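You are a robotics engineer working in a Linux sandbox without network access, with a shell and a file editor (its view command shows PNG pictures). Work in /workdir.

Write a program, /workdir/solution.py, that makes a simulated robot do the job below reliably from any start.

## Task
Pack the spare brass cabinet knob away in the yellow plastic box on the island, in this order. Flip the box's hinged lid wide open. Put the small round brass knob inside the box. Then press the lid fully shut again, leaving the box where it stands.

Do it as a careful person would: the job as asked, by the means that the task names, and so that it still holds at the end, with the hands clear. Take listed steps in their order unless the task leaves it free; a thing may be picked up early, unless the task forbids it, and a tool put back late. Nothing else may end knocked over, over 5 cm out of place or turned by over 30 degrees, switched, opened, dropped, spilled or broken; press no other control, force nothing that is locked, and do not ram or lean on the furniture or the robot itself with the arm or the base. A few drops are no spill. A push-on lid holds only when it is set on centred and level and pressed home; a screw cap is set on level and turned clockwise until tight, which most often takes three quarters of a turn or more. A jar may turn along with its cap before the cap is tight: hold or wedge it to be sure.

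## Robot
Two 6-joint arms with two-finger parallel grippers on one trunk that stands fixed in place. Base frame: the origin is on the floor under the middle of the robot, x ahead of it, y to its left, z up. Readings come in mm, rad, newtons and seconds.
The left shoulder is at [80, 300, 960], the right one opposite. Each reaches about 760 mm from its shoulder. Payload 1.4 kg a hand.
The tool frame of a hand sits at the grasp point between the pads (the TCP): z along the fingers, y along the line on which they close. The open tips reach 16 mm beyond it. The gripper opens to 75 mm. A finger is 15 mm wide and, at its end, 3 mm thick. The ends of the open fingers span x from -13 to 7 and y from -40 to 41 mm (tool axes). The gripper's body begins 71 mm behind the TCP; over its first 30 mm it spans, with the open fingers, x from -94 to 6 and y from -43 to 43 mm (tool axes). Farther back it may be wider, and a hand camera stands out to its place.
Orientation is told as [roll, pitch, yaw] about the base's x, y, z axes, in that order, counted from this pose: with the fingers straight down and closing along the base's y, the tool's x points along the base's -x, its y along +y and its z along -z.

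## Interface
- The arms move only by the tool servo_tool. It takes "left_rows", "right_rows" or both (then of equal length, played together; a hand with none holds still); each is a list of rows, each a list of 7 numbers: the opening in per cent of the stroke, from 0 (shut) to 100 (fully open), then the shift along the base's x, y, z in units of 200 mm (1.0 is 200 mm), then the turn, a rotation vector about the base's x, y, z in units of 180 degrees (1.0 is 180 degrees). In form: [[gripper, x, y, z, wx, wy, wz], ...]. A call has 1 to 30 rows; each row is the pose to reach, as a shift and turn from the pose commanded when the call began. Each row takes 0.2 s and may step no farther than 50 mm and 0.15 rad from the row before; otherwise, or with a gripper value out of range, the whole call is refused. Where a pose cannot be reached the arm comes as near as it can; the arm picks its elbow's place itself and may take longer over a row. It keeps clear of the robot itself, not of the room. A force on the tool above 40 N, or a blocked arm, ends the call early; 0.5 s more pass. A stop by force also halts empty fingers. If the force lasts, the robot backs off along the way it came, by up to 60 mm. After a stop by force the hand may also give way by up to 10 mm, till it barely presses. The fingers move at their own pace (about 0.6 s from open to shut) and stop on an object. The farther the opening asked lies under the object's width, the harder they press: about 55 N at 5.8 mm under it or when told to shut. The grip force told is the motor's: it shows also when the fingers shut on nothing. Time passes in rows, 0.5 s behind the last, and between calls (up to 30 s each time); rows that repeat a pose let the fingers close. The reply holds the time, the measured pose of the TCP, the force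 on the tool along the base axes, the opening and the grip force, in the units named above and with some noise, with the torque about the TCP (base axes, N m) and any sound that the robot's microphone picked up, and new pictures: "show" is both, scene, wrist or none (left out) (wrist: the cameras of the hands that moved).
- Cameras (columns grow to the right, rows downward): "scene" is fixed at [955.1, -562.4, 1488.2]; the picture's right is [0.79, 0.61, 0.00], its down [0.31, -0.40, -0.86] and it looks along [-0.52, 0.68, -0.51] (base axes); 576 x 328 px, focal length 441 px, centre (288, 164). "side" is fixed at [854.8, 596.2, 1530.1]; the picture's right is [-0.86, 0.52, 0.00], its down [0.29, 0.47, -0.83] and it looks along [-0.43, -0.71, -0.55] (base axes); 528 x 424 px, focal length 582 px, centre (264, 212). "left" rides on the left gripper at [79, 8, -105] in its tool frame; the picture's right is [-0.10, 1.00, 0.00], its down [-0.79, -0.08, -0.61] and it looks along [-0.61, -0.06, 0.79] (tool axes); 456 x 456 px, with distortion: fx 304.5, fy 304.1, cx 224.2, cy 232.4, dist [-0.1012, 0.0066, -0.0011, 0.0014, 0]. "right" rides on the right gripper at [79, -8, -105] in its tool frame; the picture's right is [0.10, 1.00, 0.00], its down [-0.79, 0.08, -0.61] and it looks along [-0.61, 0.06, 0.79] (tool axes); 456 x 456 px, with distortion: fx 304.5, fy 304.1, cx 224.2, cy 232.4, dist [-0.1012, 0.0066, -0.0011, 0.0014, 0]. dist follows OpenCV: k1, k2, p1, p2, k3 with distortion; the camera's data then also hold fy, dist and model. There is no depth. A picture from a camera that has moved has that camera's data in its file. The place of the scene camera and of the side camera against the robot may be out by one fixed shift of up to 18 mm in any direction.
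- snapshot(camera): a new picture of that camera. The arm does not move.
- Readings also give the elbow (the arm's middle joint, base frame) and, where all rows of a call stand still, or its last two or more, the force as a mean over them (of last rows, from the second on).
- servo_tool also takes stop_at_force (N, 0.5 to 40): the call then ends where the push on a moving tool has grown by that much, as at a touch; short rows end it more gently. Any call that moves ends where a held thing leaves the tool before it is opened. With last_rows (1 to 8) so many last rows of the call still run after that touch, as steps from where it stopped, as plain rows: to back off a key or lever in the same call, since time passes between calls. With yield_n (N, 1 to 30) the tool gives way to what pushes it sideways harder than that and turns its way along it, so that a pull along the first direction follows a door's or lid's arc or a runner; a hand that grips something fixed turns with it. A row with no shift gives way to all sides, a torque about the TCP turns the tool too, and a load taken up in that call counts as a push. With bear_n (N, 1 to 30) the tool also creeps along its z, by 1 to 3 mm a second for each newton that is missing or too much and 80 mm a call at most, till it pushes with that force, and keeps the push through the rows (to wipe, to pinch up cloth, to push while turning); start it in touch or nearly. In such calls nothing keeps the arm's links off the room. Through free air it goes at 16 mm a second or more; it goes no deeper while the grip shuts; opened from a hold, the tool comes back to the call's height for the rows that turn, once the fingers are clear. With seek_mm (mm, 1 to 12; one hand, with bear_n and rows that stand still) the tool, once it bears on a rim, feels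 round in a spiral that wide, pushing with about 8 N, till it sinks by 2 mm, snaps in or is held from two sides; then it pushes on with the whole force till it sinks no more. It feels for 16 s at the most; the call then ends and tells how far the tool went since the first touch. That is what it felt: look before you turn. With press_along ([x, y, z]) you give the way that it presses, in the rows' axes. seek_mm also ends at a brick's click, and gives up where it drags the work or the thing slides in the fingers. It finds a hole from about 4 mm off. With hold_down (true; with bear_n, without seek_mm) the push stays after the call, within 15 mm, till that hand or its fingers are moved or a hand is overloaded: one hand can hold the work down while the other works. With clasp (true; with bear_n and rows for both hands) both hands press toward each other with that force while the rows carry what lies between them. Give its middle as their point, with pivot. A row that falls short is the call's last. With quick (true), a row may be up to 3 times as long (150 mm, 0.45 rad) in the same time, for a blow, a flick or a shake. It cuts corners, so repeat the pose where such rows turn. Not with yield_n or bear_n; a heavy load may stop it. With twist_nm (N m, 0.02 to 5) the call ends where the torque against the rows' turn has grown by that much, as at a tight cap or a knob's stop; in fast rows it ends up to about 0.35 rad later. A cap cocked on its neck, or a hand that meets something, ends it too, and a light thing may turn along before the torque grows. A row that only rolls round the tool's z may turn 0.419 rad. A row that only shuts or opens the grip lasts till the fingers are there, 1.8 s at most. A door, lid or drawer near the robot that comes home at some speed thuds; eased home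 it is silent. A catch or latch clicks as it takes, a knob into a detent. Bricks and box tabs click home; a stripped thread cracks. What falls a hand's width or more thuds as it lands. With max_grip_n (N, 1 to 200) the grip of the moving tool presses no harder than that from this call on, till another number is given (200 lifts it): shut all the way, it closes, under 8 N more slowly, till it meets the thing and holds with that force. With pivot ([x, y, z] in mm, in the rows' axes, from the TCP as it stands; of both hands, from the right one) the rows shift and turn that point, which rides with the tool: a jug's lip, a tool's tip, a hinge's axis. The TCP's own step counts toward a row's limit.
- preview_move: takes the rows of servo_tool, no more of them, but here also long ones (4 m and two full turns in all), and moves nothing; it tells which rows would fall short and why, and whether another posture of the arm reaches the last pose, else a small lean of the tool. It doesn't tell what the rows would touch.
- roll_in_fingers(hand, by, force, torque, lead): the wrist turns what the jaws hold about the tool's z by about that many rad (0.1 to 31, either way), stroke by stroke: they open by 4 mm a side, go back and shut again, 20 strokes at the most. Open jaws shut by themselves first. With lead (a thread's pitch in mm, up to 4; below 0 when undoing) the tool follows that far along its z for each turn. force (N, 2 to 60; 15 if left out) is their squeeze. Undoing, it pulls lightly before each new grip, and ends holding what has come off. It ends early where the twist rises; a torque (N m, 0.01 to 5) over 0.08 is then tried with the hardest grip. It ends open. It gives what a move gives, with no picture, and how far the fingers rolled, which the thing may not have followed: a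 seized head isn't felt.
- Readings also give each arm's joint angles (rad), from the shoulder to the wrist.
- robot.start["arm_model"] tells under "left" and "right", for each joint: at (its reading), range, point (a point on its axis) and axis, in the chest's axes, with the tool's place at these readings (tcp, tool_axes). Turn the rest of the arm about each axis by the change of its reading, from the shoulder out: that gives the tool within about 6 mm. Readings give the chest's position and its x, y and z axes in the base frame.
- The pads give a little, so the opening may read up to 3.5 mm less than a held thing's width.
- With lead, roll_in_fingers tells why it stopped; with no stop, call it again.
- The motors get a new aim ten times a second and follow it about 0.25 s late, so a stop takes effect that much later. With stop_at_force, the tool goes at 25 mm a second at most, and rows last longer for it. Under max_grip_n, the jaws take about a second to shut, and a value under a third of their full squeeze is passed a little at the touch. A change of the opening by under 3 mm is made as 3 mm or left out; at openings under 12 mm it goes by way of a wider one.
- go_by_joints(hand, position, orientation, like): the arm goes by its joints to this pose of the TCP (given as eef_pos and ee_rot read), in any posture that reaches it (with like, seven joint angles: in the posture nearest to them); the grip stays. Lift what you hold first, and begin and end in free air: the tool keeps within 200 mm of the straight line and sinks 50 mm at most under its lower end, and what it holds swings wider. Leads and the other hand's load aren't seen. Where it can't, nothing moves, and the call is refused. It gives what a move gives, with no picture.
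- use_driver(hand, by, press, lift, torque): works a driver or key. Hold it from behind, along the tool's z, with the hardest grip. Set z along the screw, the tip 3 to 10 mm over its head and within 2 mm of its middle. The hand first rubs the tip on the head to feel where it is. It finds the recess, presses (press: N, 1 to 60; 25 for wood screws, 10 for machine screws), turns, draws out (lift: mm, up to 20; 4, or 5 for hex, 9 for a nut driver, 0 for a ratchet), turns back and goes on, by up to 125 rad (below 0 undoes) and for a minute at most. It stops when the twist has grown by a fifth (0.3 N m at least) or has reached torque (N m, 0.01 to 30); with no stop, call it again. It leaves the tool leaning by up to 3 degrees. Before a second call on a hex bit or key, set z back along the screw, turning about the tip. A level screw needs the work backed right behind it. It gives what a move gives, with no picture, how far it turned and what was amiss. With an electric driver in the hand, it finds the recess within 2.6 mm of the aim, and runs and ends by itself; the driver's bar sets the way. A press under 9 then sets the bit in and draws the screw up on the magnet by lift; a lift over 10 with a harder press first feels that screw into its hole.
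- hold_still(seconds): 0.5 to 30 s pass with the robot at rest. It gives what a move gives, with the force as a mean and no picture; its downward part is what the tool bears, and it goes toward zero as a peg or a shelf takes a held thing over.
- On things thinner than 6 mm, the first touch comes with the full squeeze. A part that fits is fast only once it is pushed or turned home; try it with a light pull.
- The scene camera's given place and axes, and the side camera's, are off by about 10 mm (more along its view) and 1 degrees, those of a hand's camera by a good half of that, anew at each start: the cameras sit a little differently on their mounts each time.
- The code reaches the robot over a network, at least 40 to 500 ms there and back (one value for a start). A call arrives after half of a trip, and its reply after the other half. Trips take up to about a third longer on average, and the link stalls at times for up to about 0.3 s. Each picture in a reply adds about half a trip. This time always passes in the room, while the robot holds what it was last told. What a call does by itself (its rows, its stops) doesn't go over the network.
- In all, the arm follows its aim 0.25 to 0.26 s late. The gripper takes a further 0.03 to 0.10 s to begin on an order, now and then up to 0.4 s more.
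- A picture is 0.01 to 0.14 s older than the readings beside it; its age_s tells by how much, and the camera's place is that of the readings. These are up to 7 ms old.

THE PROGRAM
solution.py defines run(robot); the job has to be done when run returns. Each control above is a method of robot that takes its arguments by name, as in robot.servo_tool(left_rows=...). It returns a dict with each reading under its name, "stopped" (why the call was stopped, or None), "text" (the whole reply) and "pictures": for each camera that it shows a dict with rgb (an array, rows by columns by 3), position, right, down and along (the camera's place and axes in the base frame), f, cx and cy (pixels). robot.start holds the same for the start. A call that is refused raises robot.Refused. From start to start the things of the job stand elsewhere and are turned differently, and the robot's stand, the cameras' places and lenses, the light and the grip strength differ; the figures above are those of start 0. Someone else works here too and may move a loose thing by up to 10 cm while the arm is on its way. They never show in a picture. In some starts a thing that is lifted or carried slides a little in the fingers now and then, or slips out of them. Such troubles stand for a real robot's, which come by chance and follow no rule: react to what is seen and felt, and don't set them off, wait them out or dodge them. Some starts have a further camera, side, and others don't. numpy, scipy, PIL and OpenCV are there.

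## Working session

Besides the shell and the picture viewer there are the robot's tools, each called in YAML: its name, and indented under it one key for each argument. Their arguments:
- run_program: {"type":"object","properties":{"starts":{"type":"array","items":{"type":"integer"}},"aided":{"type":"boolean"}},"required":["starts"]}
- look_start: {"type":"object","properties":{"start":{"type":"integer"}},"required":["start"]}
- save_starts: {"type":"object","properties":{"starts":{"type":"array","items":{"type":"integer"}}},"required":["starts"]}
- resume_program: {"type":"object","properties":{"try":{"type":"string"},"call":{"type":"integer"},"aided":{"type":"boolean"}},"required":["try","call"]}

Start 0 reads:
t: 0.0
left_eef_pos: [397.8, 299.5, 885.5]
left_ee_rot: [0.007, -0.003, -0.01]
left_wrist_force: [-0.1, 0.2, -0.8]
left_wrist_torque: [0.01, 0.01, 0.02]
left_gripper_width: 75.2
left_finger_force: 0.0
left_joint angles: [0.005, 0.466, 0.0, 1.625, 1.045, 1.578, -0.005]
left_elbow: [199.0, 299.0, 1196.0]
right_eef_pos: [398.1, -302.8, 884.6]
right_ee_rot: [-0.007, -0.005, 0.002]
right_wrist_force: [-0.3, -0.1, -0.4]
right_wrist_torque: [0.01, 0.02, 0.02]
right_gripper_width: 75.2
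right_finger_force: 0.3
right_joint angles: [-0.003, 0.468, 0.0, 1.627, 1.042, 1.578, -0.005]
right_elbow: [199.0, -300.0, 1195.8]
chest position: [0.0, 0.0, 960.0]
chest axes: [[1.0, 0.0, 0.0], [0.0, 1.0, 0.0], [0.0, 0.0, 1.0]]
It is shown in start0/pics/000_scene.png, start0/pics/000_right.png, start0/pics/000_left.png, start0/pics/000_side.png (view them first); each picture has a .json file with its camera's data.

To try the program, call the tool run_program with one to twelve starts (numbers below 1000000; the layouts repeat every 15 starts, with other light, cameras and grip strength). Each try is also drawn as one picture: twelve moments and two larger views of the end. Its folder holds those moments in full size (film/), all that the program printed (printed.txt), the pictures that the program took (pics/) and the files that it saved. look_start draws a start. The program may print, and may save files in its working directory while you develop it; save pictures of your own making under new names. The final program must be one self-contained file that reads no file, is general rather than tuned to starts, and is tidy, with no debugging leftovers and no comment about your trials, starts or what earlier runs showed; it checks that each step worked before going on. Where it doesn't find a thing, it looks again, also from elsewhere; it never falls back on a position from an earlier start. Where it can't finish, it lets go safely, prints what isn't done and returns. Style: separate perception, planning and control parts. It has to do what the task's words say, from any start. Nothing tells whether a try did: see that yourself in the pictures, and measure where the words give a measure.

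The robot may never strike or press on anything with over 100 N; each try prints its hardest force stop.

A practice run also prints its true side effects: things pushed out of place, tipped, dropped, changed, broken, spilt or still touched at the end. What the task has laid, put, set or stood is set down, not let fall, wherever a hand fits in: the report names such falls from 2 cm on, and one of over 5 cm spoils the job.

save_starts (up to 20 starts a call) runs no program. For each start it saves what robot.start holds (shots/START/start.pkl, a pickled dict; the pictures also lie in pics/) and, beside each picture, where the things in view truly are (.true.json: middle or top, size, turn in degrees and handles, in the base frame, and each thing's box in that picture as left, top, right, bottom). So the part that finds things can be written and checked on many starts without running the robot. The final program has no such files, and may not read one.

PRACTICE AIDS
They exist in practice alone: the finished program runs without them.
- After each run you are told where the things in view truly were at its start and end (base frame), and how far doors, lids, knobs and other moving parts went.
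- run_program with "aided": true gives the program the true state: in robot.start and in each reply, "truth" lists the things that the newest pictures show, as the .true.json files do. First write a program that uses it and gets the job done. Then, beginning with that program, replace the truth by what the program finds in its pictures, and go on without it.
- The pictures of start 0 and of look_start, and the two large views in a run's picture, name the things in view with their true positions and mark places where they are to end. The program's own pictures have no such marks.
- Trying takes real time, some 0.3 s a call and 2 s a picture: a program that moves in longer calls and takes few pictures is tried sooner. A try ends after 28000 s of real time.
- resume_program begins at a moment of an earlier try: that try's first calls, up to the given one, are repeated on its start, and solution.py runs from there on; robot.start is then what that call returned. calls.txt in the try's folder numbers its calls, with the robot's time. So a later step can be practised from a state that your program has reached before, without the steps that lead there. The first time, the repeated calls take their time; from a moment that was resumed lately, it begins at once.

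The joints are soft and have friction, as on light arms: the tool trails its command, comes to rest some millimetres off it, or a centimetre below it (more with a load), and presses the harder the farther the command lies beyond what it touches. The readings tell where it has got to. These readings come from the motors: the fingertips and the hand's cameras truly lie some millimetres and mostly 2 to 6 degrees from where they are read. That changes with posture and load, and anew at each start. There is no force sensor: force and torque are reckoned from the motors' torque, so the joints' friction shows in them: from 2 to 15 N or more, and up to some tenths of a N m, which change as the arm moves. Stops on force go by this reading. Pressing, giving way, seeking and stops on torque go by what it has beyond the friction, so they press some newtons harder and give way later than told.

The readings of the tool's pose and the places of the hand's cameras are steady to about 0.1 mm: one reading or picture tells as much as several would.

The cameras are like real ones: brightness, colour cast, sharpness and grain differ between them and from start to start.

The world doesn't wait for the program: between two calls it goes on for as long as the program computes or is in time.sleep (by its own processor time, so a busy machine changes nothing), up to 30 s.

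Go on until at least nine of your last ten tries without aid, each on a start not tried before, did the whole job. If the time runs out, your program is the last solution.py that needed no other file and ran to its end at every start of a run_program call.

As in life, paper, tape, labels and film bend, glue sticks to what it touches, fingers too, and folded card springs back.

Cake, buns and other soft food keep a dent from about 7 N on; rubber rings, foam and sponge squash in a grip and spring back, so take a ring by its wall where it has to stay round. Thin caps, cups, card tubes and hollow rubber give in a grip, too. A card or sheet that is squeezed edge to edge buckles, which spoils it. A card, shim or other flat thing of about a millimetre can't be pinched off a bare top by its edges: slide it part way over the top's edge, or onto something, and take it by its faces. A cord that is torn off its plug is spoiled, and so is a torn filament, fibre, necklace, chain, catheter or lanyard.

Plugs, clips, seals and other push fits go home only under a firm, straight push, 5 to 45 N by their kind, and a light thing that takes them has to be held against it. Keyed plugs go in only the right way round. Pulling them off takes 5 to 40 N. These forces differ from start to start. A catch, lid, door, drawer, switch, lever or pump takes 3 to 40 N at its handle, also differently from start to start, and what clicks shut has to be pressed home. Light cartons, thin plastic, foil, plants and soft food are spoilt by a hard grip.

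```bash
cd /workdir; ls -laR . | head -50; cat start0/pics/*.json; python3 -V; nproc
```

```text
.:
total 16
drwxr-xr-x  4 agent agent 4096 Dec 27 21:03 .
drwxr-xr-x 22 root  root  4096 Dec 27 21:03 ..
drwxr-xr-x  2 agent agent 4096 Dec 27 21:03 pics
drwxr-xr-x  3 agent agent 4096 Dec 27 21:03 start0

./pics:
total 8
drwxr-xr-x 2 agent agent 4096 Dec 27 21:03 .
drwxr-xr-x 4 agent agent 4096 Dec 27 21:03 ..

./start0:
total 12
drwxr-xr-x 3 agent agent 4096 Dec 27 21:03 .
drwxr-xr-x 4 agent agent 4096 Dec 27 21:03 ..
drwxr-xr-x 2 agent agent 4096 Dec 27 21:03 pics

./start0/pics:
total 1180
drwxr-xr-x 2 agent agent   4096 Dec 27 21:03 .
drwxr-xr-x 3 agent agent   4096 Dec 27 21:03 ..
-rw-r--r-- 1 agent agent    274 Jan  1  1970 000_left.json
-rw-r--r-- 1 agent agent 228841 Jan  1  1970 000_left.png
-rw-r--r-- 1 agent agent    274 Jan  1  1970 000_right.json
-rw-r--r-- 1 agent agent 283861 Jan  1  1970 000_right.png
-rw-r--r-- 1 agent agent    195 Jan  1  1970 000_scene.json
-rw-r--r-- 1 agent agent 325806 Jan  1  1970 000_scene.png
-rw-r--r-- 1 agent agent    194 Jan  1  1970 000_side.json
-rw-r--r-- 1 agent agent 339021 Jan  1  1970 000_side.png
{"position": [317.8, 307.6, 990.1], "right": [0.1072, 0.9942, 0.0065], "down": [0.7836, -0.0885, 0.615], "along": [0.6119, -0.0608, -0.7885], "f": 304.5, "cx": 224.2, "cy": 232.4, "fy": 304.1, "dist": [-0.1012, 0.0066, -0.0011, 0.0014, 0], "model": "radial", "age_s": 0.039}{"position": [318.7, -310.5, 989.5], "right": [-0.0993, 0.995, -0.0082], "down": [0.7838, 0.0833, 0.6155], "along": [0.613, 0.0546, -0.7882], "f": 304.5, "cx": 224.2, "cy": 232.4, "fy": 304.1, "dist": [-0.1012, 0.0066, -0.0011, 0.0014, 0], "model": "radial", "age_s": 0.032}{"position": [955.1, -562.4, 1488.2], "right": [0.7928, 0.6095, 0.0], "down": [0.3112, -0.4048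, -0.8598], "along": [-0.524, 0.6817, -0.5106], "f": 441.3, "cx": 288.0, "cy": 164.0, "age_s": 0.022}{"position": [854.8, 596.2, 1530.1], "right": [-0.856, 0.5171, 0.0], "down": [0.2868, 0.4748, -0.832], "along": [-0.4302, -0.7122, -0.5548], "f": 582.5, "cx": 264.0, "cy": 212.0, "age_s": 0.026}Python 3.13.15
2
```

View /workdir/start0/pics/000_scene.png

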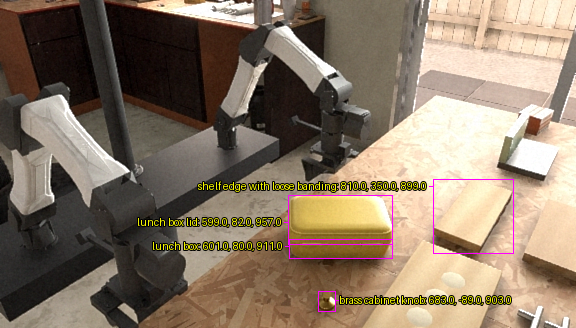

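View /workdir/start0/pics/000_right.png

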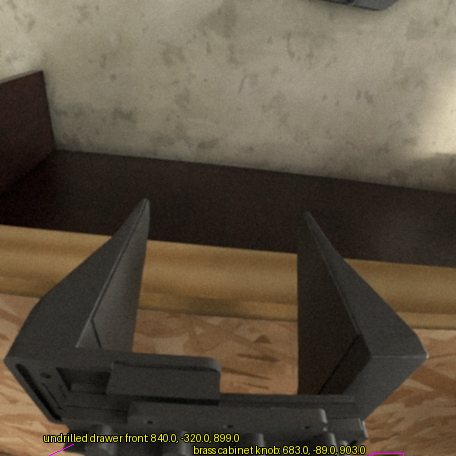

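View /workdir/start0/pics/000_left.png

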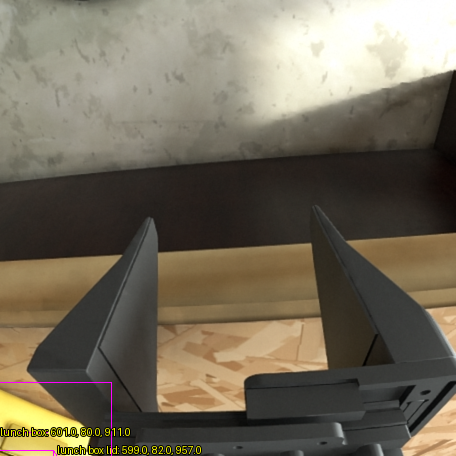

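View /workdir/start0/pics/000_side.png

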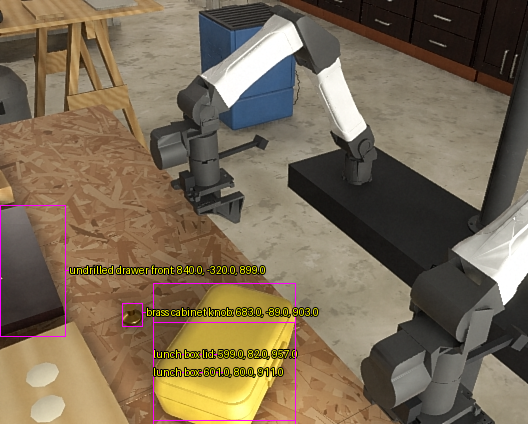

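save_starts:
  starts: [0,1,2,3,4,5,6,7,8,9,10,11,12,13,14,15,16,17,18,19]

```text
shots/0: start.pkl, pics/000_scene.true.json, pics/000_right.true.json, pics/000_left.true.json, pics/000_side.true.json
shots/1: start.pkl, pics/000_scene.true.json, pics/000_right.true.json, pics/000_left.true.json, pics/000_side.true.json
shots/2: start.pkl, pics/000_scene.true.json, pics/000_right.true.json, pics/000_left.true.json, pics/000_side.true.json
shots/3: start.pkl, pics/000_scene.true.json, pics/000_right.true.json, pics/000_left.true.json, pics/000_side.true.json
shots/4: start.pkl, pics/000_scene.true.json, pics/000_right.true.json, pics/000_left.true.json, pics/000_side.true.json
shots/5: start.pkl, pics/000_scene.true.json, pics/000_right.true.json, pics/000_left.true.json, pics/000_side.true.json
shots/6: start.pkl, pics/000_scene.true.json, pics/000_right.true.json, pics/000_left.true.json, pics/000_side.true.json
shots/7: start.pkl, pics/000_scene.true.json, pics/000_right.true.json, pics/000_left.true.json, pics/000_side.true.json
shots/8: start.pkl, pics/000_scene.true.json, pics/000_right.true.json, pics/000_left.true.json, pics/000_side.true.json
shots/9: start.pkl, pics/000_scene.true.json, pics/000_right.true.json, pics/000_left.true.json, pics/000_side.true.json
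shots/10: start.pkl, pics/000_scene.true.json, pics/000_right.true.json, pics/000_left.true.json, pics/000_side.true.json
shots/11: start.pkl, pics/000_scene.true.json, pics/000_right.true.json, pics/000_left.true.json, pics/000_side.true.json
shots/12: start.pkl, pics/000_scene.true.json, pics/000_right.true.json, pics/000_left.true.json, pics/000_side.true.json
shots/13: start.pkl, pics/000_scene.true.json, pics/000_right.true.json, pics/000_left.true.json, pics/000_side.true.json
shots/14: start.pkl, pics/000_scene.true.json, pics/000_right.true.json, pics/000_left.true.json, pics/000_side.true.json
shots/15: start.pkl, pics/000_scene.true.json, pics/000_right.true.json, pics/000_left.true.json, pics/000_side.true.json
shots/16: start.pkl, pics/000_scene.true.json, pics/000_right.true.json, pics/000_left.true.json, pics/000_side.true.json
shots/17: start.pkl, pics/000_scene.true.json, pics/000_right.true.json, pics/000_left.true.json, pics/000_side.true.json
shots/18: start.pkl, pics/000_scene.true.json, pics/000_right.true.json, pics/000_left.true.json, pics/000_side.true.json
shots/19: start.pkl, pics/000_scene.true.json, pics/000_right.true.json, pics/000_left.true.json, pics/000_side.true.json
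```

look_start:
  start: 1

```text
t: 0.0
left_eef_pos: [305.0, 300.2, 884.5]
left_ee_rot: [-0.007, 0.002, 0.002]
left_wrist_force: [0.3, 0.4, -0.3]
left_wrist_torque: [-0.02, -0.02, -0.01]
left_gripper_width: 75.0
left_finger_force: 0.0
left_joint angles: [-0.005, 0.14, 0.0, 2.065, 0.939, 1.564, -0.003]
left_elbow: [116.9, 300.0, 1221.1]
right_eef_pos: [305.9, -302.7, 884.3]
right_ee_rot: [-0.007, -0.002, 0.002]
right_wrist_force: [0.4, -0.1, -0.6]
right_wrist_torque: [0.03, -0.01, 0.03]
right_gripper_width: 75.0
right_finger_force: 0.1
right_joint angles: [-0.005, 0.14, 0.0, 2.066, 0.935, 1.578, -0.005]
right_elbow: [117.0, -300.0, 1221.0]
chest position: [-0.1, 0.1, 960.0]
chest axes: [[1.0, 0.0, 0.0], [0.0, 1.0, 0.0], [0.0, 0.0, 1.0]]
pictures: runs/002_start1/pics/000_scene.png, runs/002_start1/pics/000_right.png, runs/002_start1/pics/000_left.png, runs/002_start1/pics/000_side.png
```

```bash
cd /workdir; cat shots/0/pics/000_scene.true.json; echo; cat shots/0/pics/000_side.true.json; echo; python3 -c "
import pickle
d=pickle.load(open('shots/0/start.pkl','rb'))
for k,v in d.items():
    if k=='pictures':
        for c,p in v.items(): print(c,{a:(b if a!='rgb' else b.shape) for a,b in p.items()})
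    else: print(k,repr(v))
"; pip list 2>/dev/null
```

```text
{"time_s": 0.0, "things": [{"name": "lunch box lid", "centre": [599.0, 82.0, 957.0], "handles": [[557.0, 137.0, 940.0]], "moves": "turns", "axis": [0.79, 0.61, 0.0], "pivot": [644.0, 24.0, 934.0], "now": -0.0, "shut_open": [0.0, 105.0], "box": [288, 195, 392, 244]}, {"name": "brass cabinet knob", "centre": [683.0, -89.0, 903.0], "size": [32.0, 32.0, 26.0], "yaw": 7.0, "tilt": 0, "foot_top_z": [890.0, 916.0], "box": [318, 291, 335, 311]}, {"name": "lunch box", "centre": [601.0, 80.0, 911.0], "size": [210.0, 138.0, 43.0], "yaw": -143.0, "tilt": 0, "foot_top_z": [890.0, 933.0], "box": [289, 239, 392, 258]}, {"name": "shelf edge with loose banding", "centre": [810.0, 350.0, 899.0], "size": [260.0, 100.0, 19.0], "yaw": 90.0, "tilt": 0, "foot_top_z": [890.0, 909.0], "box": [433, 179, 513, 253]}, {"name": "undrilled drawer front", "centre": [840.0, -320.0, 899.0], "size": [330.0, 150.0, 19.0], "yaw": 88.0, "tilt": 0, "foot_top_z": [890.0, 909.0]}]}
{"time_s": 0.0, "things": [{"name": "lunch box lid", "centre": [599.0, 82.0, 957.0], "handles": [[557.0, 137.0, 940.0]], "moves": "turns", "axis": [0.79, 0.61, 0.0], "pivot": [644.0, 24.0, 934.0], "now": -0.0, "shut_open": [0.0, 105.0], "box": [153, 283, 295, 420]}, {"name": "brass cabinet knob", "centre": [683.0, -89.0, 903.0], "size": [32.0, 32.0, 26.0], "yaw": 7.0, "tilt": 0, "foot_top_z": [890.0, 916.0], "box": [122, 303, 142, 326]}, {"name": "lunch box", "centre": [601.0, 80.0, 911.0], "size": [210.0, 138.0, 43.0], "yaw": -143.0, "tilt": 0, "foot_top_z": [890.0, 933.0], "box": [153, 322, 295, 424]}, {"name": "shelf edge with loose banding", "centre": [810.0, 350.0, 899.0], "size": [260.0, 100.0, 19.0], "yaw": 90.0, "tilt": 0, "foot_top_z": [890.0, 909.0]}, {"name":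 "undrilled drawer front", "centre": [840.0, -320.0, 899.0], "size": [330.0, 150.0, 19.0], "yaw": 88.0, "tilt": 0, "foot_top_z": [890.0, 909.0], "box": [0, 205, 65, 336]}]}
stopped None
text 't: 0.0\nleft_eef_pos: [397.8, 299.5, 885.5]\nleft_ee_rot: [0.007, -0.003, -0.01]\nleft_wrist_force: [-0.1, 0.2, -0.8]\nleft_wrist_torque: [0.01, 0.01, 0.02]\nleft_gripper_width: 75.2\nleft_finger_force: 0.0\nleft_joint angles: [0.005, 0.466, 0.0, 1.625, 1.045, 1.578, -0.005]\nleft_elbow: [199.0, 299.0, 1196.0]\nright_eef_pos: [398.1, -302.8, 884.6]\nright_ee_rot: [-0.007, -0.005, 0.002]\nright_wrist_force: [-0.3, -0.1, -0.4]\nright_wrist_torque: [0.01, 0.02, 0.02]\nright_gripper_width: 75.2\nright_finger_force: 0.3\nright_joint angles: [-0.003, 0.468, 0.0, 1.627, 1.042, 1.578, -0.005]\nright_elbow: [199.0, -300.0, 1195.8]\nchest position: [0.0, 0.0, 960.0]\nchest axes: [[1.0, 0.0, 0.0], [0.0, 1.0, 0.0], [0.0, 0.0, 1.0]]'
t 0.0
left_eef_pos [397.8, 299.5, 885.5]
left_ee_rot [0.007, -0.003, -0.01]
left_wrist_force [-0.1, 0.2, -0.8]
left_wrist_torque [0.01, 0.01, 0.02]
left_gripper_width 75.2
left_finger_force 0.0
left_joint angles [0.005, 0.466, 0.0, 1.625, 1.045, 1.578, -0.005]
left_elbow [199.0, 299.0, 1196.0]
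right_eef_pos [398.1, -302.8, 884.6]
right_ee_rot [-0.007, -0.005, 0.002]
right_wrist_force [-0.3, -0.1, -0.4]
right_wrist_torque [0.01, 0.02, 0.02]
right_gripper_width 75.2
right_finger_force 0.3
right_joint angles [-0.003, 0.468, 0.0, 1.627, 1.042, 1.578, -0.005]
right_elbow [199.0, -300.0, 1195.8]
chest position [0.0, 0.0, 960.0]
chest axes [[1.0, 0.0, 0.0], [0.0, 1.0, 0.0], [0.0, 0.0, 1.0]]
scene {'position': array([ 955.1, -562.4, 1488.2]), 'right': array([0.7928, 0.6095, 0.    ]), 'down': array([ 0.3112, -0.4048, -0.8598]), 'along': array([-0.524 ,  0.6817, -0.5106]), 'f': 441.3, 'cx': 288.0, 'cy': 164.0, 'age_s': 0.022, 'rgb': (328, 576, 3)}
right {'position': array([ 318.7, -310.5,  989.5]), 'right': array([-0.0993,  0.995 , -0.0082]), 'down': array([0.7838, 0.0833, 0.6155]), 'along': array([ 0.613 ,  0.0546, -0.7882]), 'f': 304.5, 'cx': 224.2, 'cy': 232.4, 'fy': 304.1, 'dist': array([-0.1012,  0.0066, -0.0011,  0.0014,  0.    ]), 'model': 'radial', 'age_s': 0.032, 'rgb': (456, 456, 3)}
left {'position': array([317.8, 307.6, 990.1]), 'right': array([0.1072, 0.9942, 0.0065]), 'down': array([ 0.7836, -0.0885,  0.615 ]), 'along': array([ 0.6119, -0.0608, -0.7885]), 'f': 304.5, 'cx': 224.2, 'cy': 232.4, 'fy': 304.1, 'dist': array([-0.1012,  0.0066, -0.0011,  0.0014,  0.    ]), 'model': 'radial', 'age_s': 0.039, 'rgb': (456, 456, 3)}
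side {'position': array([ 854.8,  596.2, 1530.1]), 'right': array([-0.856 ,  0.5171,  0.    ]), 'down': array([ 0.2868,  0.4748, -0.832 ]), 'along': array([-0.4302, -0.7122, -0.5548]), 'f': 582.5, 'cx': 264.0, 'cy': 212.0, 'age_s': 0.026, 'rgb': (424, 528, 3)}
arm_model {'left': {'at': [0.00524, 0.466, 0.0, 1.62543, 1.04632, 1.57778, -0.00471], 'range': [[-2.58309, 3.01942], [-1.53589, 2.05949], [0.0, 0.0], [0.03491, 3.05433], [-1.53589, 1.53589], [0.03491, 3.10669], [-2.05949, 2.05949]], 'point': [[60.0, 300.0, -40.9], [80.0, 299.9, 0.0], [80.0, 299.9, 0.0], [198.6, 299.2, 235.9], [441.0, 298.0, 166.0], [480.8, 297.8, 92.2], [441.4, 298.2, 56.7]], 'axis': [[0.0, 0.0, -1.0], [0.0053, 1.0, 0.0], [0.0, 0.0, 0.0], [0.0053, 1.0, 0.0], [0.0053, 1.0, 0.0], [1.0, -0.0053, 0.0039], [-0.0039, -0.0069, 1.0]], 'slides': [False, False, False, False, False, False, False], 'tcp': [397.9, 299.6, -74.4], 'tool_axes': [[-0.9999, 0.01, -0.0038], [0.01, 0.9999, 0.0069], [0.0039, 0.0069, -1.0]]}, 'right': {'at': [-0.00367, 0.4674, 0.0, 1.62734, 1.04214, 1.57795, -0.00541], 'range': [[-2.58309, 3.01942], [-1.53589, 2.05949], [0.0, 0.0], [0.03491, 3.05433], [-1.53589, 1.53589], [0.03491, 3.10669], [-2.05949, 2.05949]], 'point': [[60.0, -300.0, -40.9], [80.0, -300.0, 0.0], [80.0, -300.0, 0.0], [198.9, -300.5, 235.7], [441.1, -301.4, 165.1], [480.9, -301.6, 91.3], [441.6, -301.7, 55.8]], 'axis': [[0.0, 0.0, 1.0], [0.0037, 1.0, 0.0], [0.0, 0.0, 0.0], [0.0037, 1.0, 0.0], [0.0037, 1.0, 0.0], [-1.0, 0.0037, -0.0048], [0.0048, -0.0072, -1.0]], 'slides': [False, False, False, False, False, False, False], 'tcp': [398.2, -302.7, -75.4], 'tool_axes': [[-1.0, -0.0018, -0.0047], [-0.0017, 1.0, -0.0072], [0.0048, -0.0072, -1.0]]}}
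```

```bash
cd /workdir; mkdir -p dev; cat > dev/mont.py <<'E'
import sys,cv2,numpy as np
def mont(files,out,cols=3,w=None):
    ims=[cv2.imread(f) if isinstance(f,str) else f for f in files]
    if w: ims=[cv2.resize(i,(w,int(i.shape[0]*w/i.shape[1])),interpolation=cv2.INTER_AREA if w<i.shape[1] else cv2.INTER_CUBIC) for i in ims]
    H=max(i.shape[0] for i in ims);W=max(i.shape[1] for i in ims)
    rows=(len(ims)+cols-1)//cols
    M=np.zeros((rows*H,cols*W,3),np.uint8)
    for k,i in enumerate(ims):
        M[k//cols*H:k//cols*H+i.shape[0],k%cols*W:k%cols*W+i.shape[1]]=i
    cv2.imwrite(out,M)
if __name__=='__main__':
    mont(sys.argv[4:],sys.argv[1],int(sys.argv[2]),int(sys.argv[3]) or None)
E
python3 dev/mont.py dev/m1.png 3 0 $(for i in $(seq 0 14); do echo shots/$i/pics/000_scene.png; done); python3 dev/mont.py dev/m2.png 4 0 $(for i in $(seq 0 14); do ls shots/$i/pics/000_side.png; done)
```

```text
(no output)
```

View /workdir/dev/m1.png

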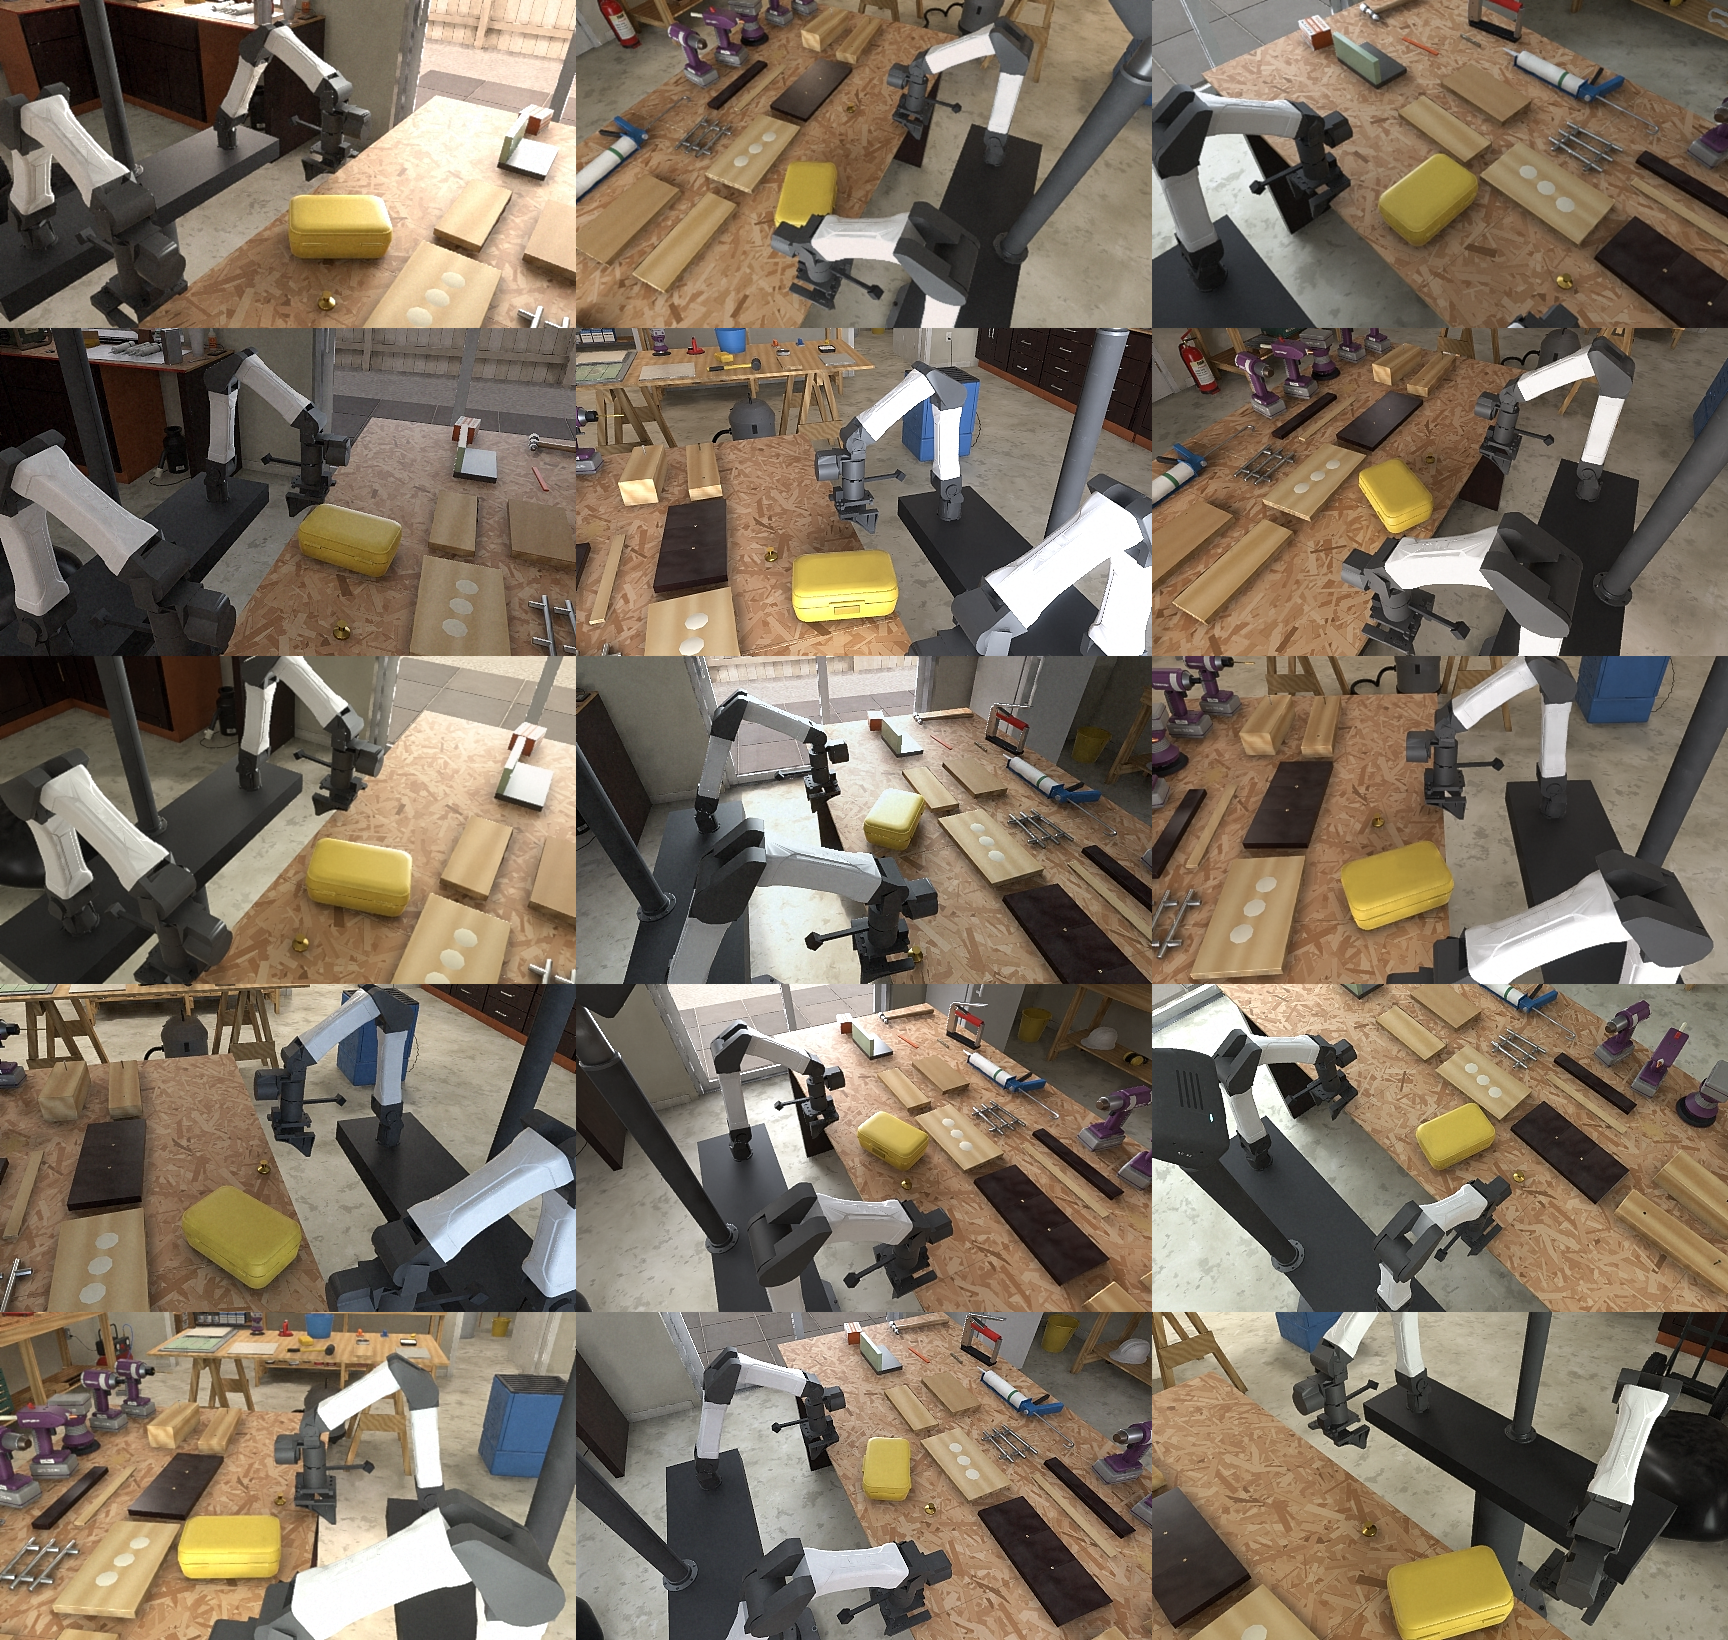

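View /workdir/dev/m2.png

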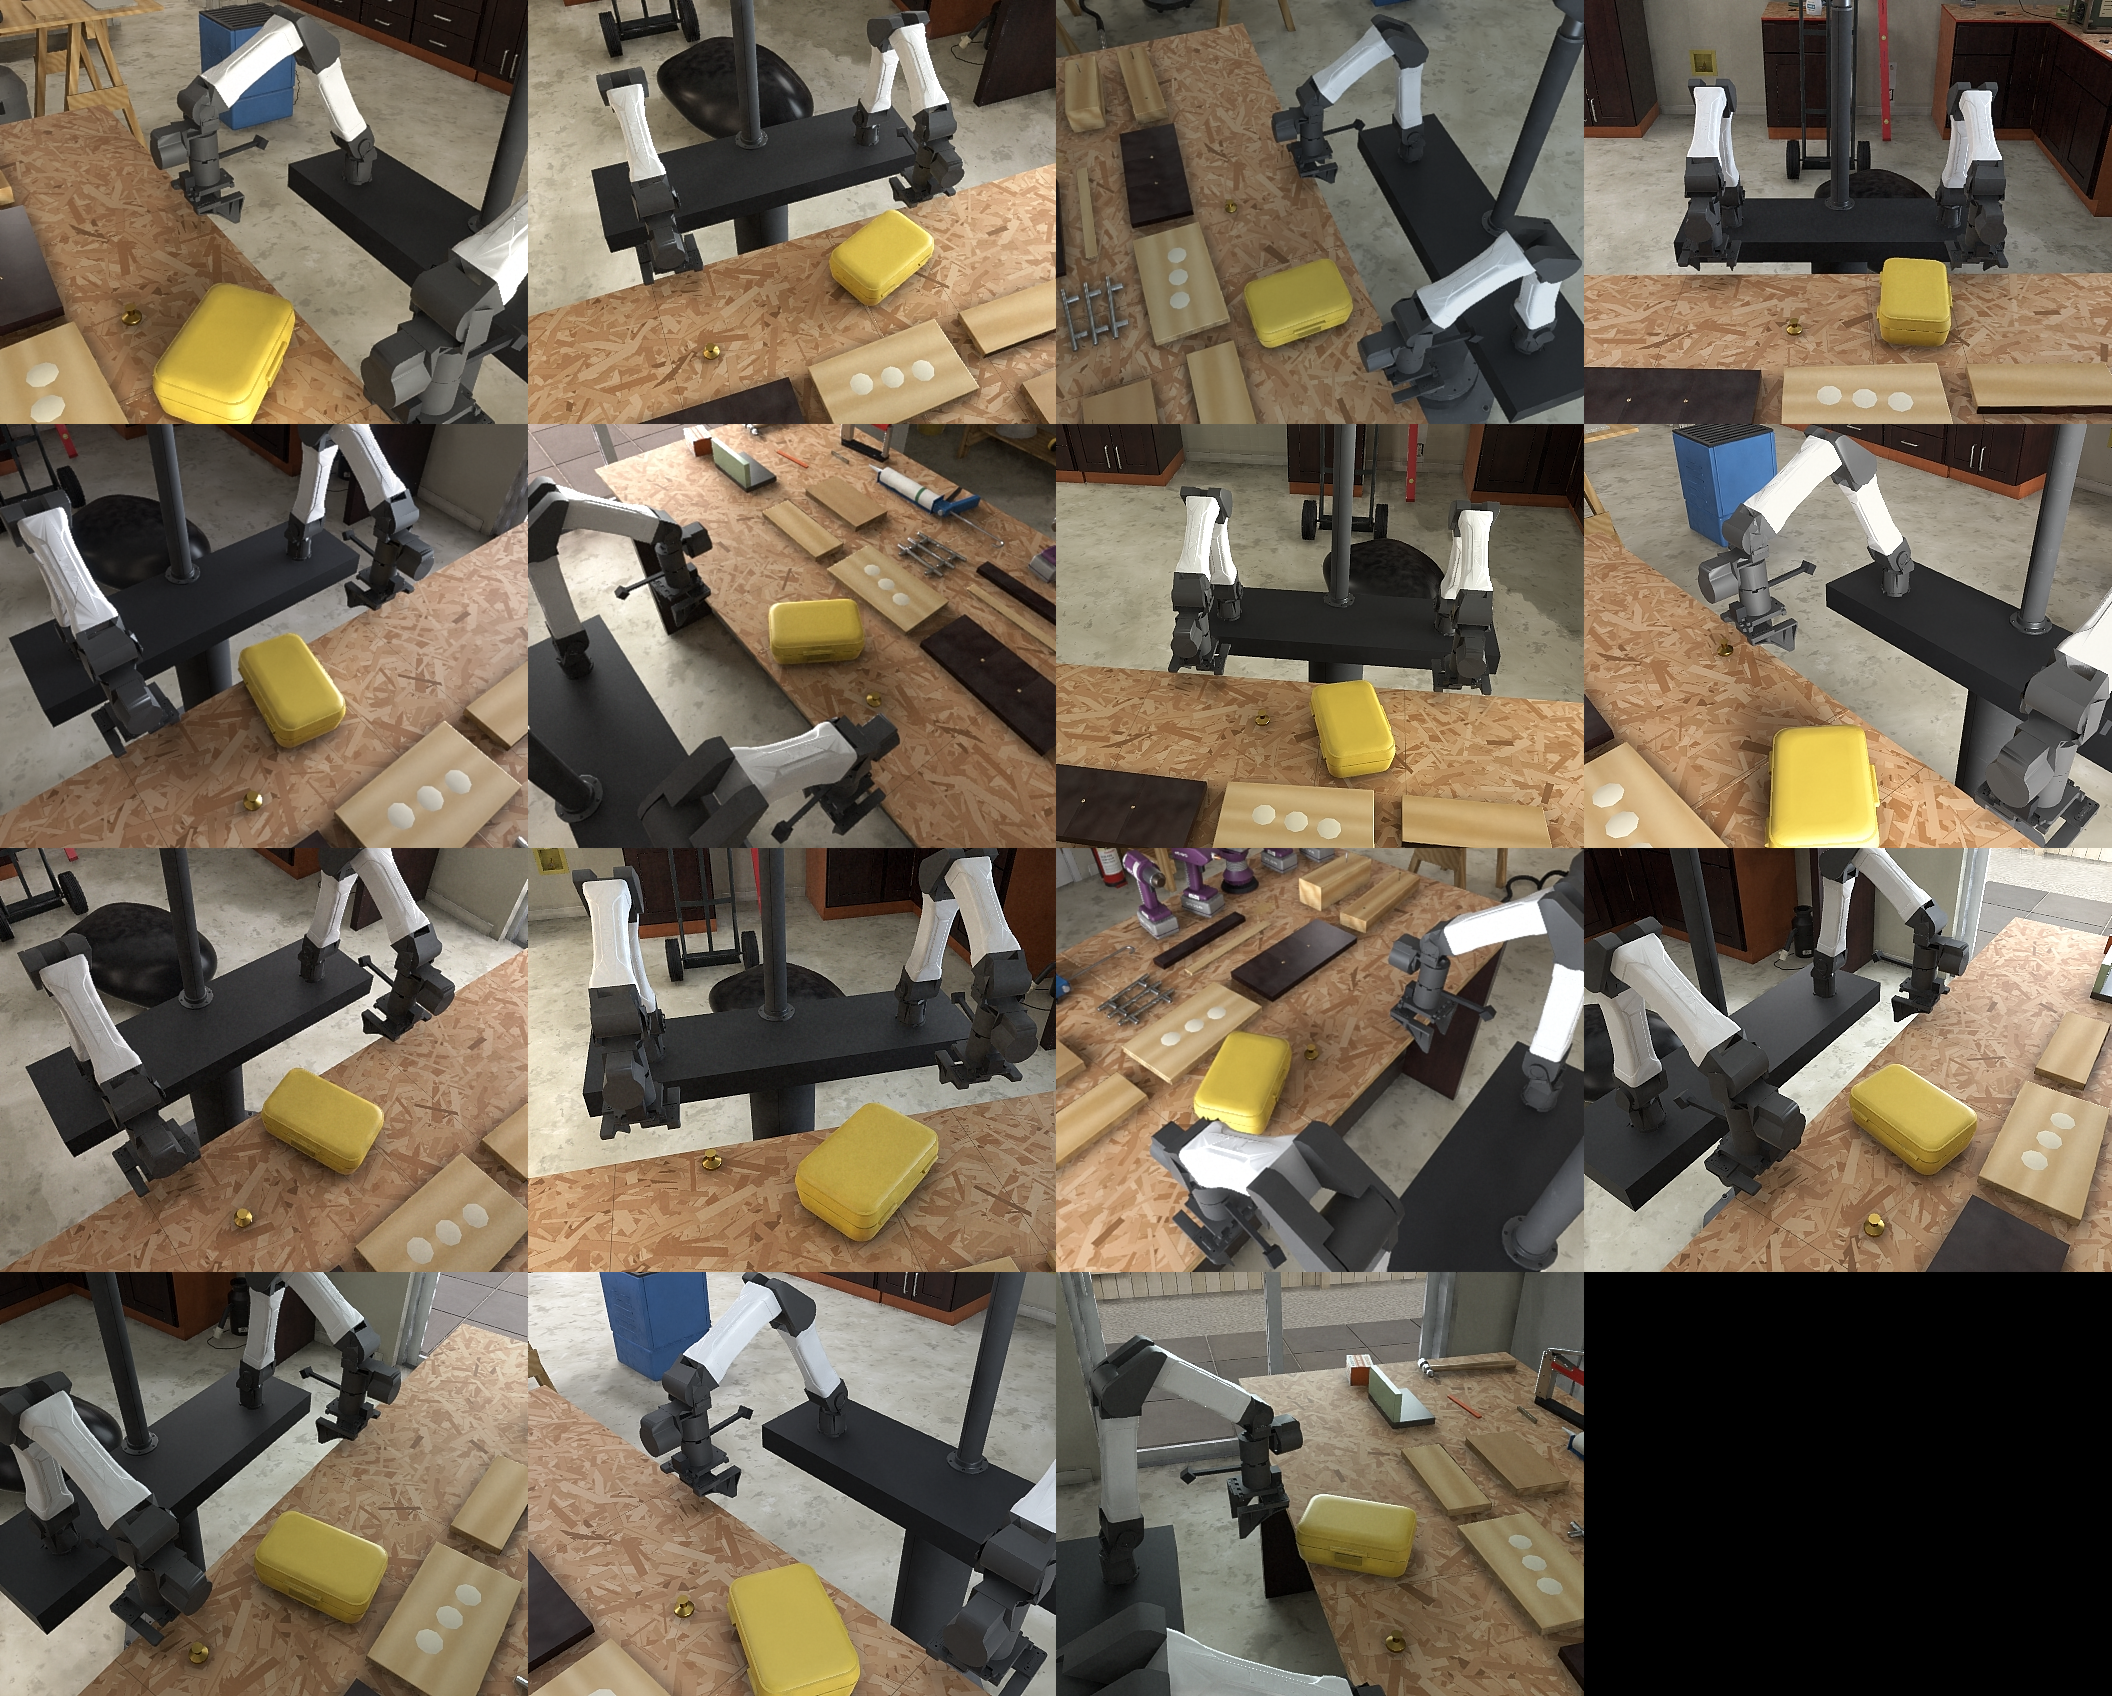

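```bash
cd /workdir; cat > dev/tr.py <<'E'
import json,glob,pickle,sys
import numpy as np
for s in range(20):
    T={}
    for f in glob.glob(f'shots/{s}/pics/*.true.json'):
        for t in json.load(open(f))['things']: T[t['name']]=t
    d=pickle.load(open(f'shots/{s}/start.pkl','rb'))
    l=T['lunch box lid'];b=T['lunch box'];k=T.get('brass cabinet knob')
    print(s,'box',b['centre'],b['size'],b['yaw'],b['foot_top_z'],'lid',l['centre'],l['handles'],l['pivot'],l['axis'],l['shut_open'],'knob',k and (k['centre'],k['size'],k['tilt']),'L',d['left_eef_pos'],d['chest position'])
    print('     ',[(n,t['centre'],t.get('size')) for n,t in T.items() if 'lunch' not in n and 'brass' not in n])
E
python3 dev/tr.py; python3 -c "
import cv2,scipy,numpy,PIL;print(cv2.__version__,scipy.__version__,numpy.__version__)"; python3 -c "import matplotlib"; python3 -c "import mujoco"
```

```text
0 box [601.0, 80.0, 911.0] [210.0, 138.0, 43.0] -143.0 [890.0, 933.0] lid [599.0, 82.0, 957.0] [[557.0, 137.0, 940.0]] [644.0, 24.0, 934.0] [0.79, 0.61, 0.0] [0.0, 105.0] knob ([683.0, -89.0, 903.0], [32.0, 32.0, 26.0], 0) L [397.8, 299.5, 885.5] [0.0, 0.0, 960.0]
      [('shelf edge with loose banding', [810.0, 350.0, 899.0], [260.0, 100.0, 19.0]), ('undrilled drawer front', [840.0, -320.0, 899.0], [330.0, 150.0, 19.0])]
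1 box [489.0, 128.0, 911.0] [210.0, 138.0, 43.0] -68.0 [890.0, 933.0] lid [487.0, 127.0, 957.0] [[422.0, 101.0, 940.0]] [555.0, 154.0, 934.0] [-0.37, 0.93, 0.0] [0.0, 105.0] knob ([563.0, -275.0, 903.0], [32.0, 32.0, 26.0], 0) L [305.0, 300.2, 884.5] [-0.1, 0.1, 960.0]
      [('shelf edge with loose banding', [710.0, 350.0, 899.0], [260.0, 100.0, 19.0]), ('undrilled drawer front', [740.0, -320.0, 899.0], [330.0, 150.0, 19.0])]
2 box [510.0, 90.0, 911.0] [210.0, 138.0, 43.0] -178.0 [890.0, 933.0] lid [510.0, 93.0, 957.0] [[507.0, 162.0, 940.0]] [512.0, 19.0, 934.0] [1.0, 0.03, 0.0] [0.0, 105.0] knob ([580.0, -242.0, 903.0], [32.0, 32.0, 26.0], 0) L [308.6, 302.6, 884.8] [-0.1, 0.1, 959.9]
      [('shelf edge with loose banding', [710.0, 250.0, 899.0], [260.0, 100.0, 19.0])]
3 box [493.0, 145.0, 911.0] [210.0, 138.0, 43.0] 173.0 [890.0, 933.0] lid [493.0, 148.0, 957.0] [[502.0, 216.0, 940.0]] [484.0, 75.0, 934.0] [0.99, -0.12, 0.0] [0.0, 105.0] knob ([545.0, -100.0, 903.0], [32.0, 32.0, 26.0], 0) L [306.0, 302.1, 885.1] [-0.1, 0.1, 960.0]
      [('shelf edge with loose banding', [710.0, 350.0, 899.0], [260.0, 100.0, 19.0]), ('undrilled drawer front', [740.0, -320.0, 899.0], [330.0, 150.0, 19.0])]
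4 box [440.0, -30.0, 911.0] [210.0, 138.0, 43.0] 170.0 [890.0, 933.0] lid [440.0, -27.0, 957.0] [[453.0, 41.0, 940.0]] [427.0, -100.0, 934.0] [0.98, -0.18, 0.0] [0.0, 105.0] knob ([570.0, -206.0, 903.0], [32.0, 32.0, 26.0], 0) L [305.5, 299.9, 884.3] [0.0, 0.1, 960.1]
      [('shelf edge with loose banding', [710.0, 350.0, 899.0], [260.0, 100.0, 19.0]), ('undrilled drawer front', [740.0, -320.0, 899.0], [330.0, 150.0, 19.0])]
5 box [536.0, 8.0, 911.0] [210.0, 138.0, 43.0] -32.0 [890.0, 933.0] lid [535.0, 6.0, 957.0] [[497.0, -53.0, 940.0]] [574.0, 68.0, 934.0] [-0.84, 0.54, 0.0] [0.0, 105.0] knob ([534.0, -195.0, 903.0], [32.0, 32.0, 26.0], 0) L [305.5, 300.5, 884.1] [-0.0, 0.0, 960.1]
      []
6 box [515.0, 65.0, 911.0] [210.0, 138.0, 43.0] -163.0 [890.0, 933.0] lid [514.0, 68.0, 957.0] [[494.0, 134.0, 940.0]] [536.0, -3.0, 934.0] [0.96, 0.29, 0.0] [0.0, 105.0] knob ([486.0, -128.0, 903.0], [32.0, 32.0, 26.0], 0) L [306.3, 302.2, 885.2] [0.2, -0.1, 960.1]
      [('shelf edge with loose banding', [710.0, 300.0, 899.0], [260.0, 100.0, 19.0]), ('undrilled drawer front', [740.0, -370.0, 899.0], [330.0, 150.0, 19.0])]
7 box [622.0, 88.0, 911.0] [210.0, 138.0, 43.0] -129.0 [890.0, 933.0] lid [620.0, 90.0, 957.0] [[566.0, 133.0, 940.0]] [677.0, 44.0, 934.0] [0.63, 0.78, 0.0] [0.0, 105.0] knob ([512.0, -326.0, 903.0], [32.0, 32.0, 26.0], 0) L [397.0, 301.0, 885.6] [0.2, 0.2, 959.9]
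      [('shelf edge with loose banding', [810.0, 250.0, 899.0], [260.0, 100.0, 19.0])]
8 box [454.0, -8.0, 911.0] [210.0, 138.0, 43.0] 21.0 [890.0, 933.0] lid [455.0, -11.0, 957.0] [[480.0, -75.0, 940.0]] [429.0, 58.0, 934.0] [-0.93, -0.36, 0.0] [0.0, 105.0] knob ([513.0, -233.0, 903.0], [32.0, 32.0, 26.0], 0) L [306.9, 300.3, 884.4] [0.1, 0.0, 960.1]
      [('shelf edge with loose banding', [710.0, 350.0, 899.0], [260.0, 100.0, 19.0]), ('undrilled drawer front', [740.0, -320.0, 899.0], [330.0, 150.0, 19.0])]
9 box [531.0, 29.0, 911.0] [210.0, 138.0, 43.0] -53.0 [890.0, 933.0] lid [529.0, 27.0, 957.0] [[473.0, -14.0, 940.0]] [588.0, 72.0, 934.0] [-0.6, 0.8, 0.0] [0.0, 105.0] knob ([437.0, -201.0, 903.0], [32.0, 32.0, 26.0], 0) L [308.4, 300.6, 884.6] [0.1, 0.1, 960.0]
      []
10 box [520.0, 82.0, 911.0] [210.0, 138.0, 43.0] -65.0 [890.0, 933.0] lid [518.0, 81.0, 957.0] [[455.0, 52.0, 940.0]] [585.0, 112.0, 934.0] [-0.42, 0.91, 0.0] [0.0, 105.0] knob ([486.0, -77.0, 903.0], [32.0, 32.0, 26.0], 0) L [306.5, 297.9, 884.4] [-0.1, -0.1, 959.8]
      [('shelf edge with loose banding', [710.0, 350.0, 899.0], [260.0, 100.0, 19.0]), ('undrilled drawer front', [740.0, -320.0, 899.0], [330.0, 150.0, 19.0])]
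11 box [516.0, -68.0, 911.0] [210.0, 138.0, 43.0] 165.0 [890.0, 933.0] lid [517.0, -65.0, 957.0] [[534.0, 2.0, 940.0]] [498.0, -137.0, 934.0] [0.97, -0.25, 0.0] [0.0, 105.0] knob ([567.0, -279.0, 903.0], [32.0, 32.0, 26.0], 0) L [306.6, 300.4, 884.9] [-0.1, 0.0, 960.0]
      [('shelf edge with loose banding', [710.0, 350.0, 899.0], [260.0, 100.0, 19.0]), ('undrilled drawer front', [740.0, -320.0, 899.0], [330.0, 150.0, 19.0])]
12 box [519.0, -75.0, 911.0] [210.0, 138.0, 43.0] 9.0 [890.0, 933.0] lid [519.0, -78.0, 957.0] [[530.0, -146.0, 940.0]] [508.0, -5.0, 934.0] [-0.99, -0.15, 0.0] [0.0, 105.0] knob ([451.0, -317.0, 903.0], [32.0, 32.0, 26.0], 0) L [306.5, 298.4, 885.5] [-0.0, 0.2, 960.1]
      [('shelf edge with loose banding', [710.0, 300.0, 899.0], [260.0, 100.0, 19.0]), ('undrilled drawer front', [740.0, -370.0, 899.0], [330.0, 150.0, 19.0])]
13 box [591.0, 82.0, 911.0] [210.0, 138.0, 43.0] -117.0 [890.0, 933.0] lid [589.0, 83.0, 957.0] [[527.0, 115.0, 940.0]] [654.0, 50.0, 934.0] [0.45, 0.89, 0.0] [0.0, 105.0] knob ([652.0, -89.0, 903.0], [32.0, 32.0, 26.0], 0) L [397.2, 299.3, 885.4] [0.0, -0.0, 959.9]
      [('shelf edge with loose banding', [810.0, 350.0, 899.0], [260.0, 100.0, 19.0]), ('undrilled drawer front', [840.0, -320.0, 899.0], [330.0, 150.0, 19.0])]
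14 box [499.0, 220.0, 911.0] [210.0, 138.0, 43.0] -31.0 [890.0, 933.0] lid [498.0, 218.0, 957.0] [[462.0, 158.0, 940.0]] [535.0, 281.0, 934.0] [-0.86, 0.51, 0.0] [0.0, 105.0] knob ([486.0, -21.0, 903.0], [32.0, 32.0, 26.0], 0) L [293.4, 376.2, 883.9] [-0.1, -0.0, 960.0]
      []
15 box [601.0, 80.0, 911.0] [210.0, 138.0, 43.0] -143.0 [890.0, 933.0] lid [599.0, 82.0, 957.0] [[557.0, 137.0, 940.0]] [644.0, 24.0, 934.0] [0.79, 0.61, 0.0] [0.0, 105.0] knob ([683.0, -89.0, 903.0], [32.0, 32.0, 26.0], 0) L [397.5, 299.6, 885.4] [-0.0, 0.1, 959.9]
      [('shelf edge with loose banding', [810.0, 350.0, 899.0], [260.0, 100.0, 19.0]), ('undrilled drawer front', [840.0, -320.0, 899.0], [330.0, 150.0, 19.0])]
16 box [489.0, 128.0, 911.0] [210.0, 138.0, 43.0] -68.0 [890.0, 933.0] lid [487.0, 127.0, 957.0] [[422.0, 101.0, 940.0]] [555.0, 154.0, 934.0] [-0.37, 0.93, 0.0] [0.0, 105.0] knob ([563.0, -275.0, 903.0], [32.0, 32.0, 26.0], 0) L [305.2, 300.0, 885.2] [-0.0, 0.1, 960.0]
      [('shelf edge with loose banding', [710.0, 350.0, 899.0], [260.0, 100.0, 19.0]), ('undrilled drawer front', [740.0, -320.0, 899.0], [330.0, 150.0, 19.0])]
17 box [510.0, 90.0, 911.0] [210.0, 138.0, 43.0] -178.0 [890.0, 933.0] lid [510.0, 93.0, 957.0] [[507.0, 162.0, 940.0]] [512.0, 19.0, 934.0] [1.0, 0.03, 0.0] [0.0, 105.0] knob ([580.0, -242.0, 903.0], [32.0, 32.0, 26.0], 0) L [308.5, 301.5, 884.8] [-0.0, 0.3, 960.1]
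      [('shelf edge with loose banding', [710.0, 250.0, 899.0], [260.0, 100.0, 19.0])]
18 box [493.0, 145.0, 911.0] [210.0, 138.0, 43.0] 173.0 [890.0, 933.0] lid [493.0, 148.0, 957.0] [[502.0, 216.0, 940.0]] [484.0, 75.0, 934.0] [0.99, -0.12, 0.0] [0.0, 105.0] knob ([545.0, -100.0, 903.0], [32.0, 32.0, 26.0], 0) L [305.7, 300.5, 885.2] [-0.1, -0.1, 960.1]
      [('shelf edge with loose banding', [710.0, 350.0, 899.0], [260.0, 100.0, 19.0]), ('undrilled drawer front', [740.0, -320.0, 899.0], [330.0, 150.0, 19.0])]
19 box [440.0, -30.0, 911.0] [210.0, 138.0, 43.0] 170.0 [890.0, 933.0] lid [440.0, -27.0, 957.0] [[453.0, 41.0, 940.0]] [427.0, -100.0, 934.0] [0.98, -0.18, 0.0] [0.0, 105.0] knob ([570.0, -206.0, 903.0], [32.0, 32.0, 26.0], 0) L [305.6, 297.5, 884.6] [-0.2, 0.0, 960.0]
      [('shelf edge with loose banding', [710.0, 350.0, 899.0], [260.0, 100.0, 19.0]), ('undrilled drawer front', [740.0, -320.0, 899.0], [330.0, 150.0, 19.0])]
4.12.0 1.16.1 2.3.5Traceback (most recent call last):
  File "<string>", line 1, in <module>
    import matplotlib
ModuleNotFoundError: No module named 'matplotlib'
```

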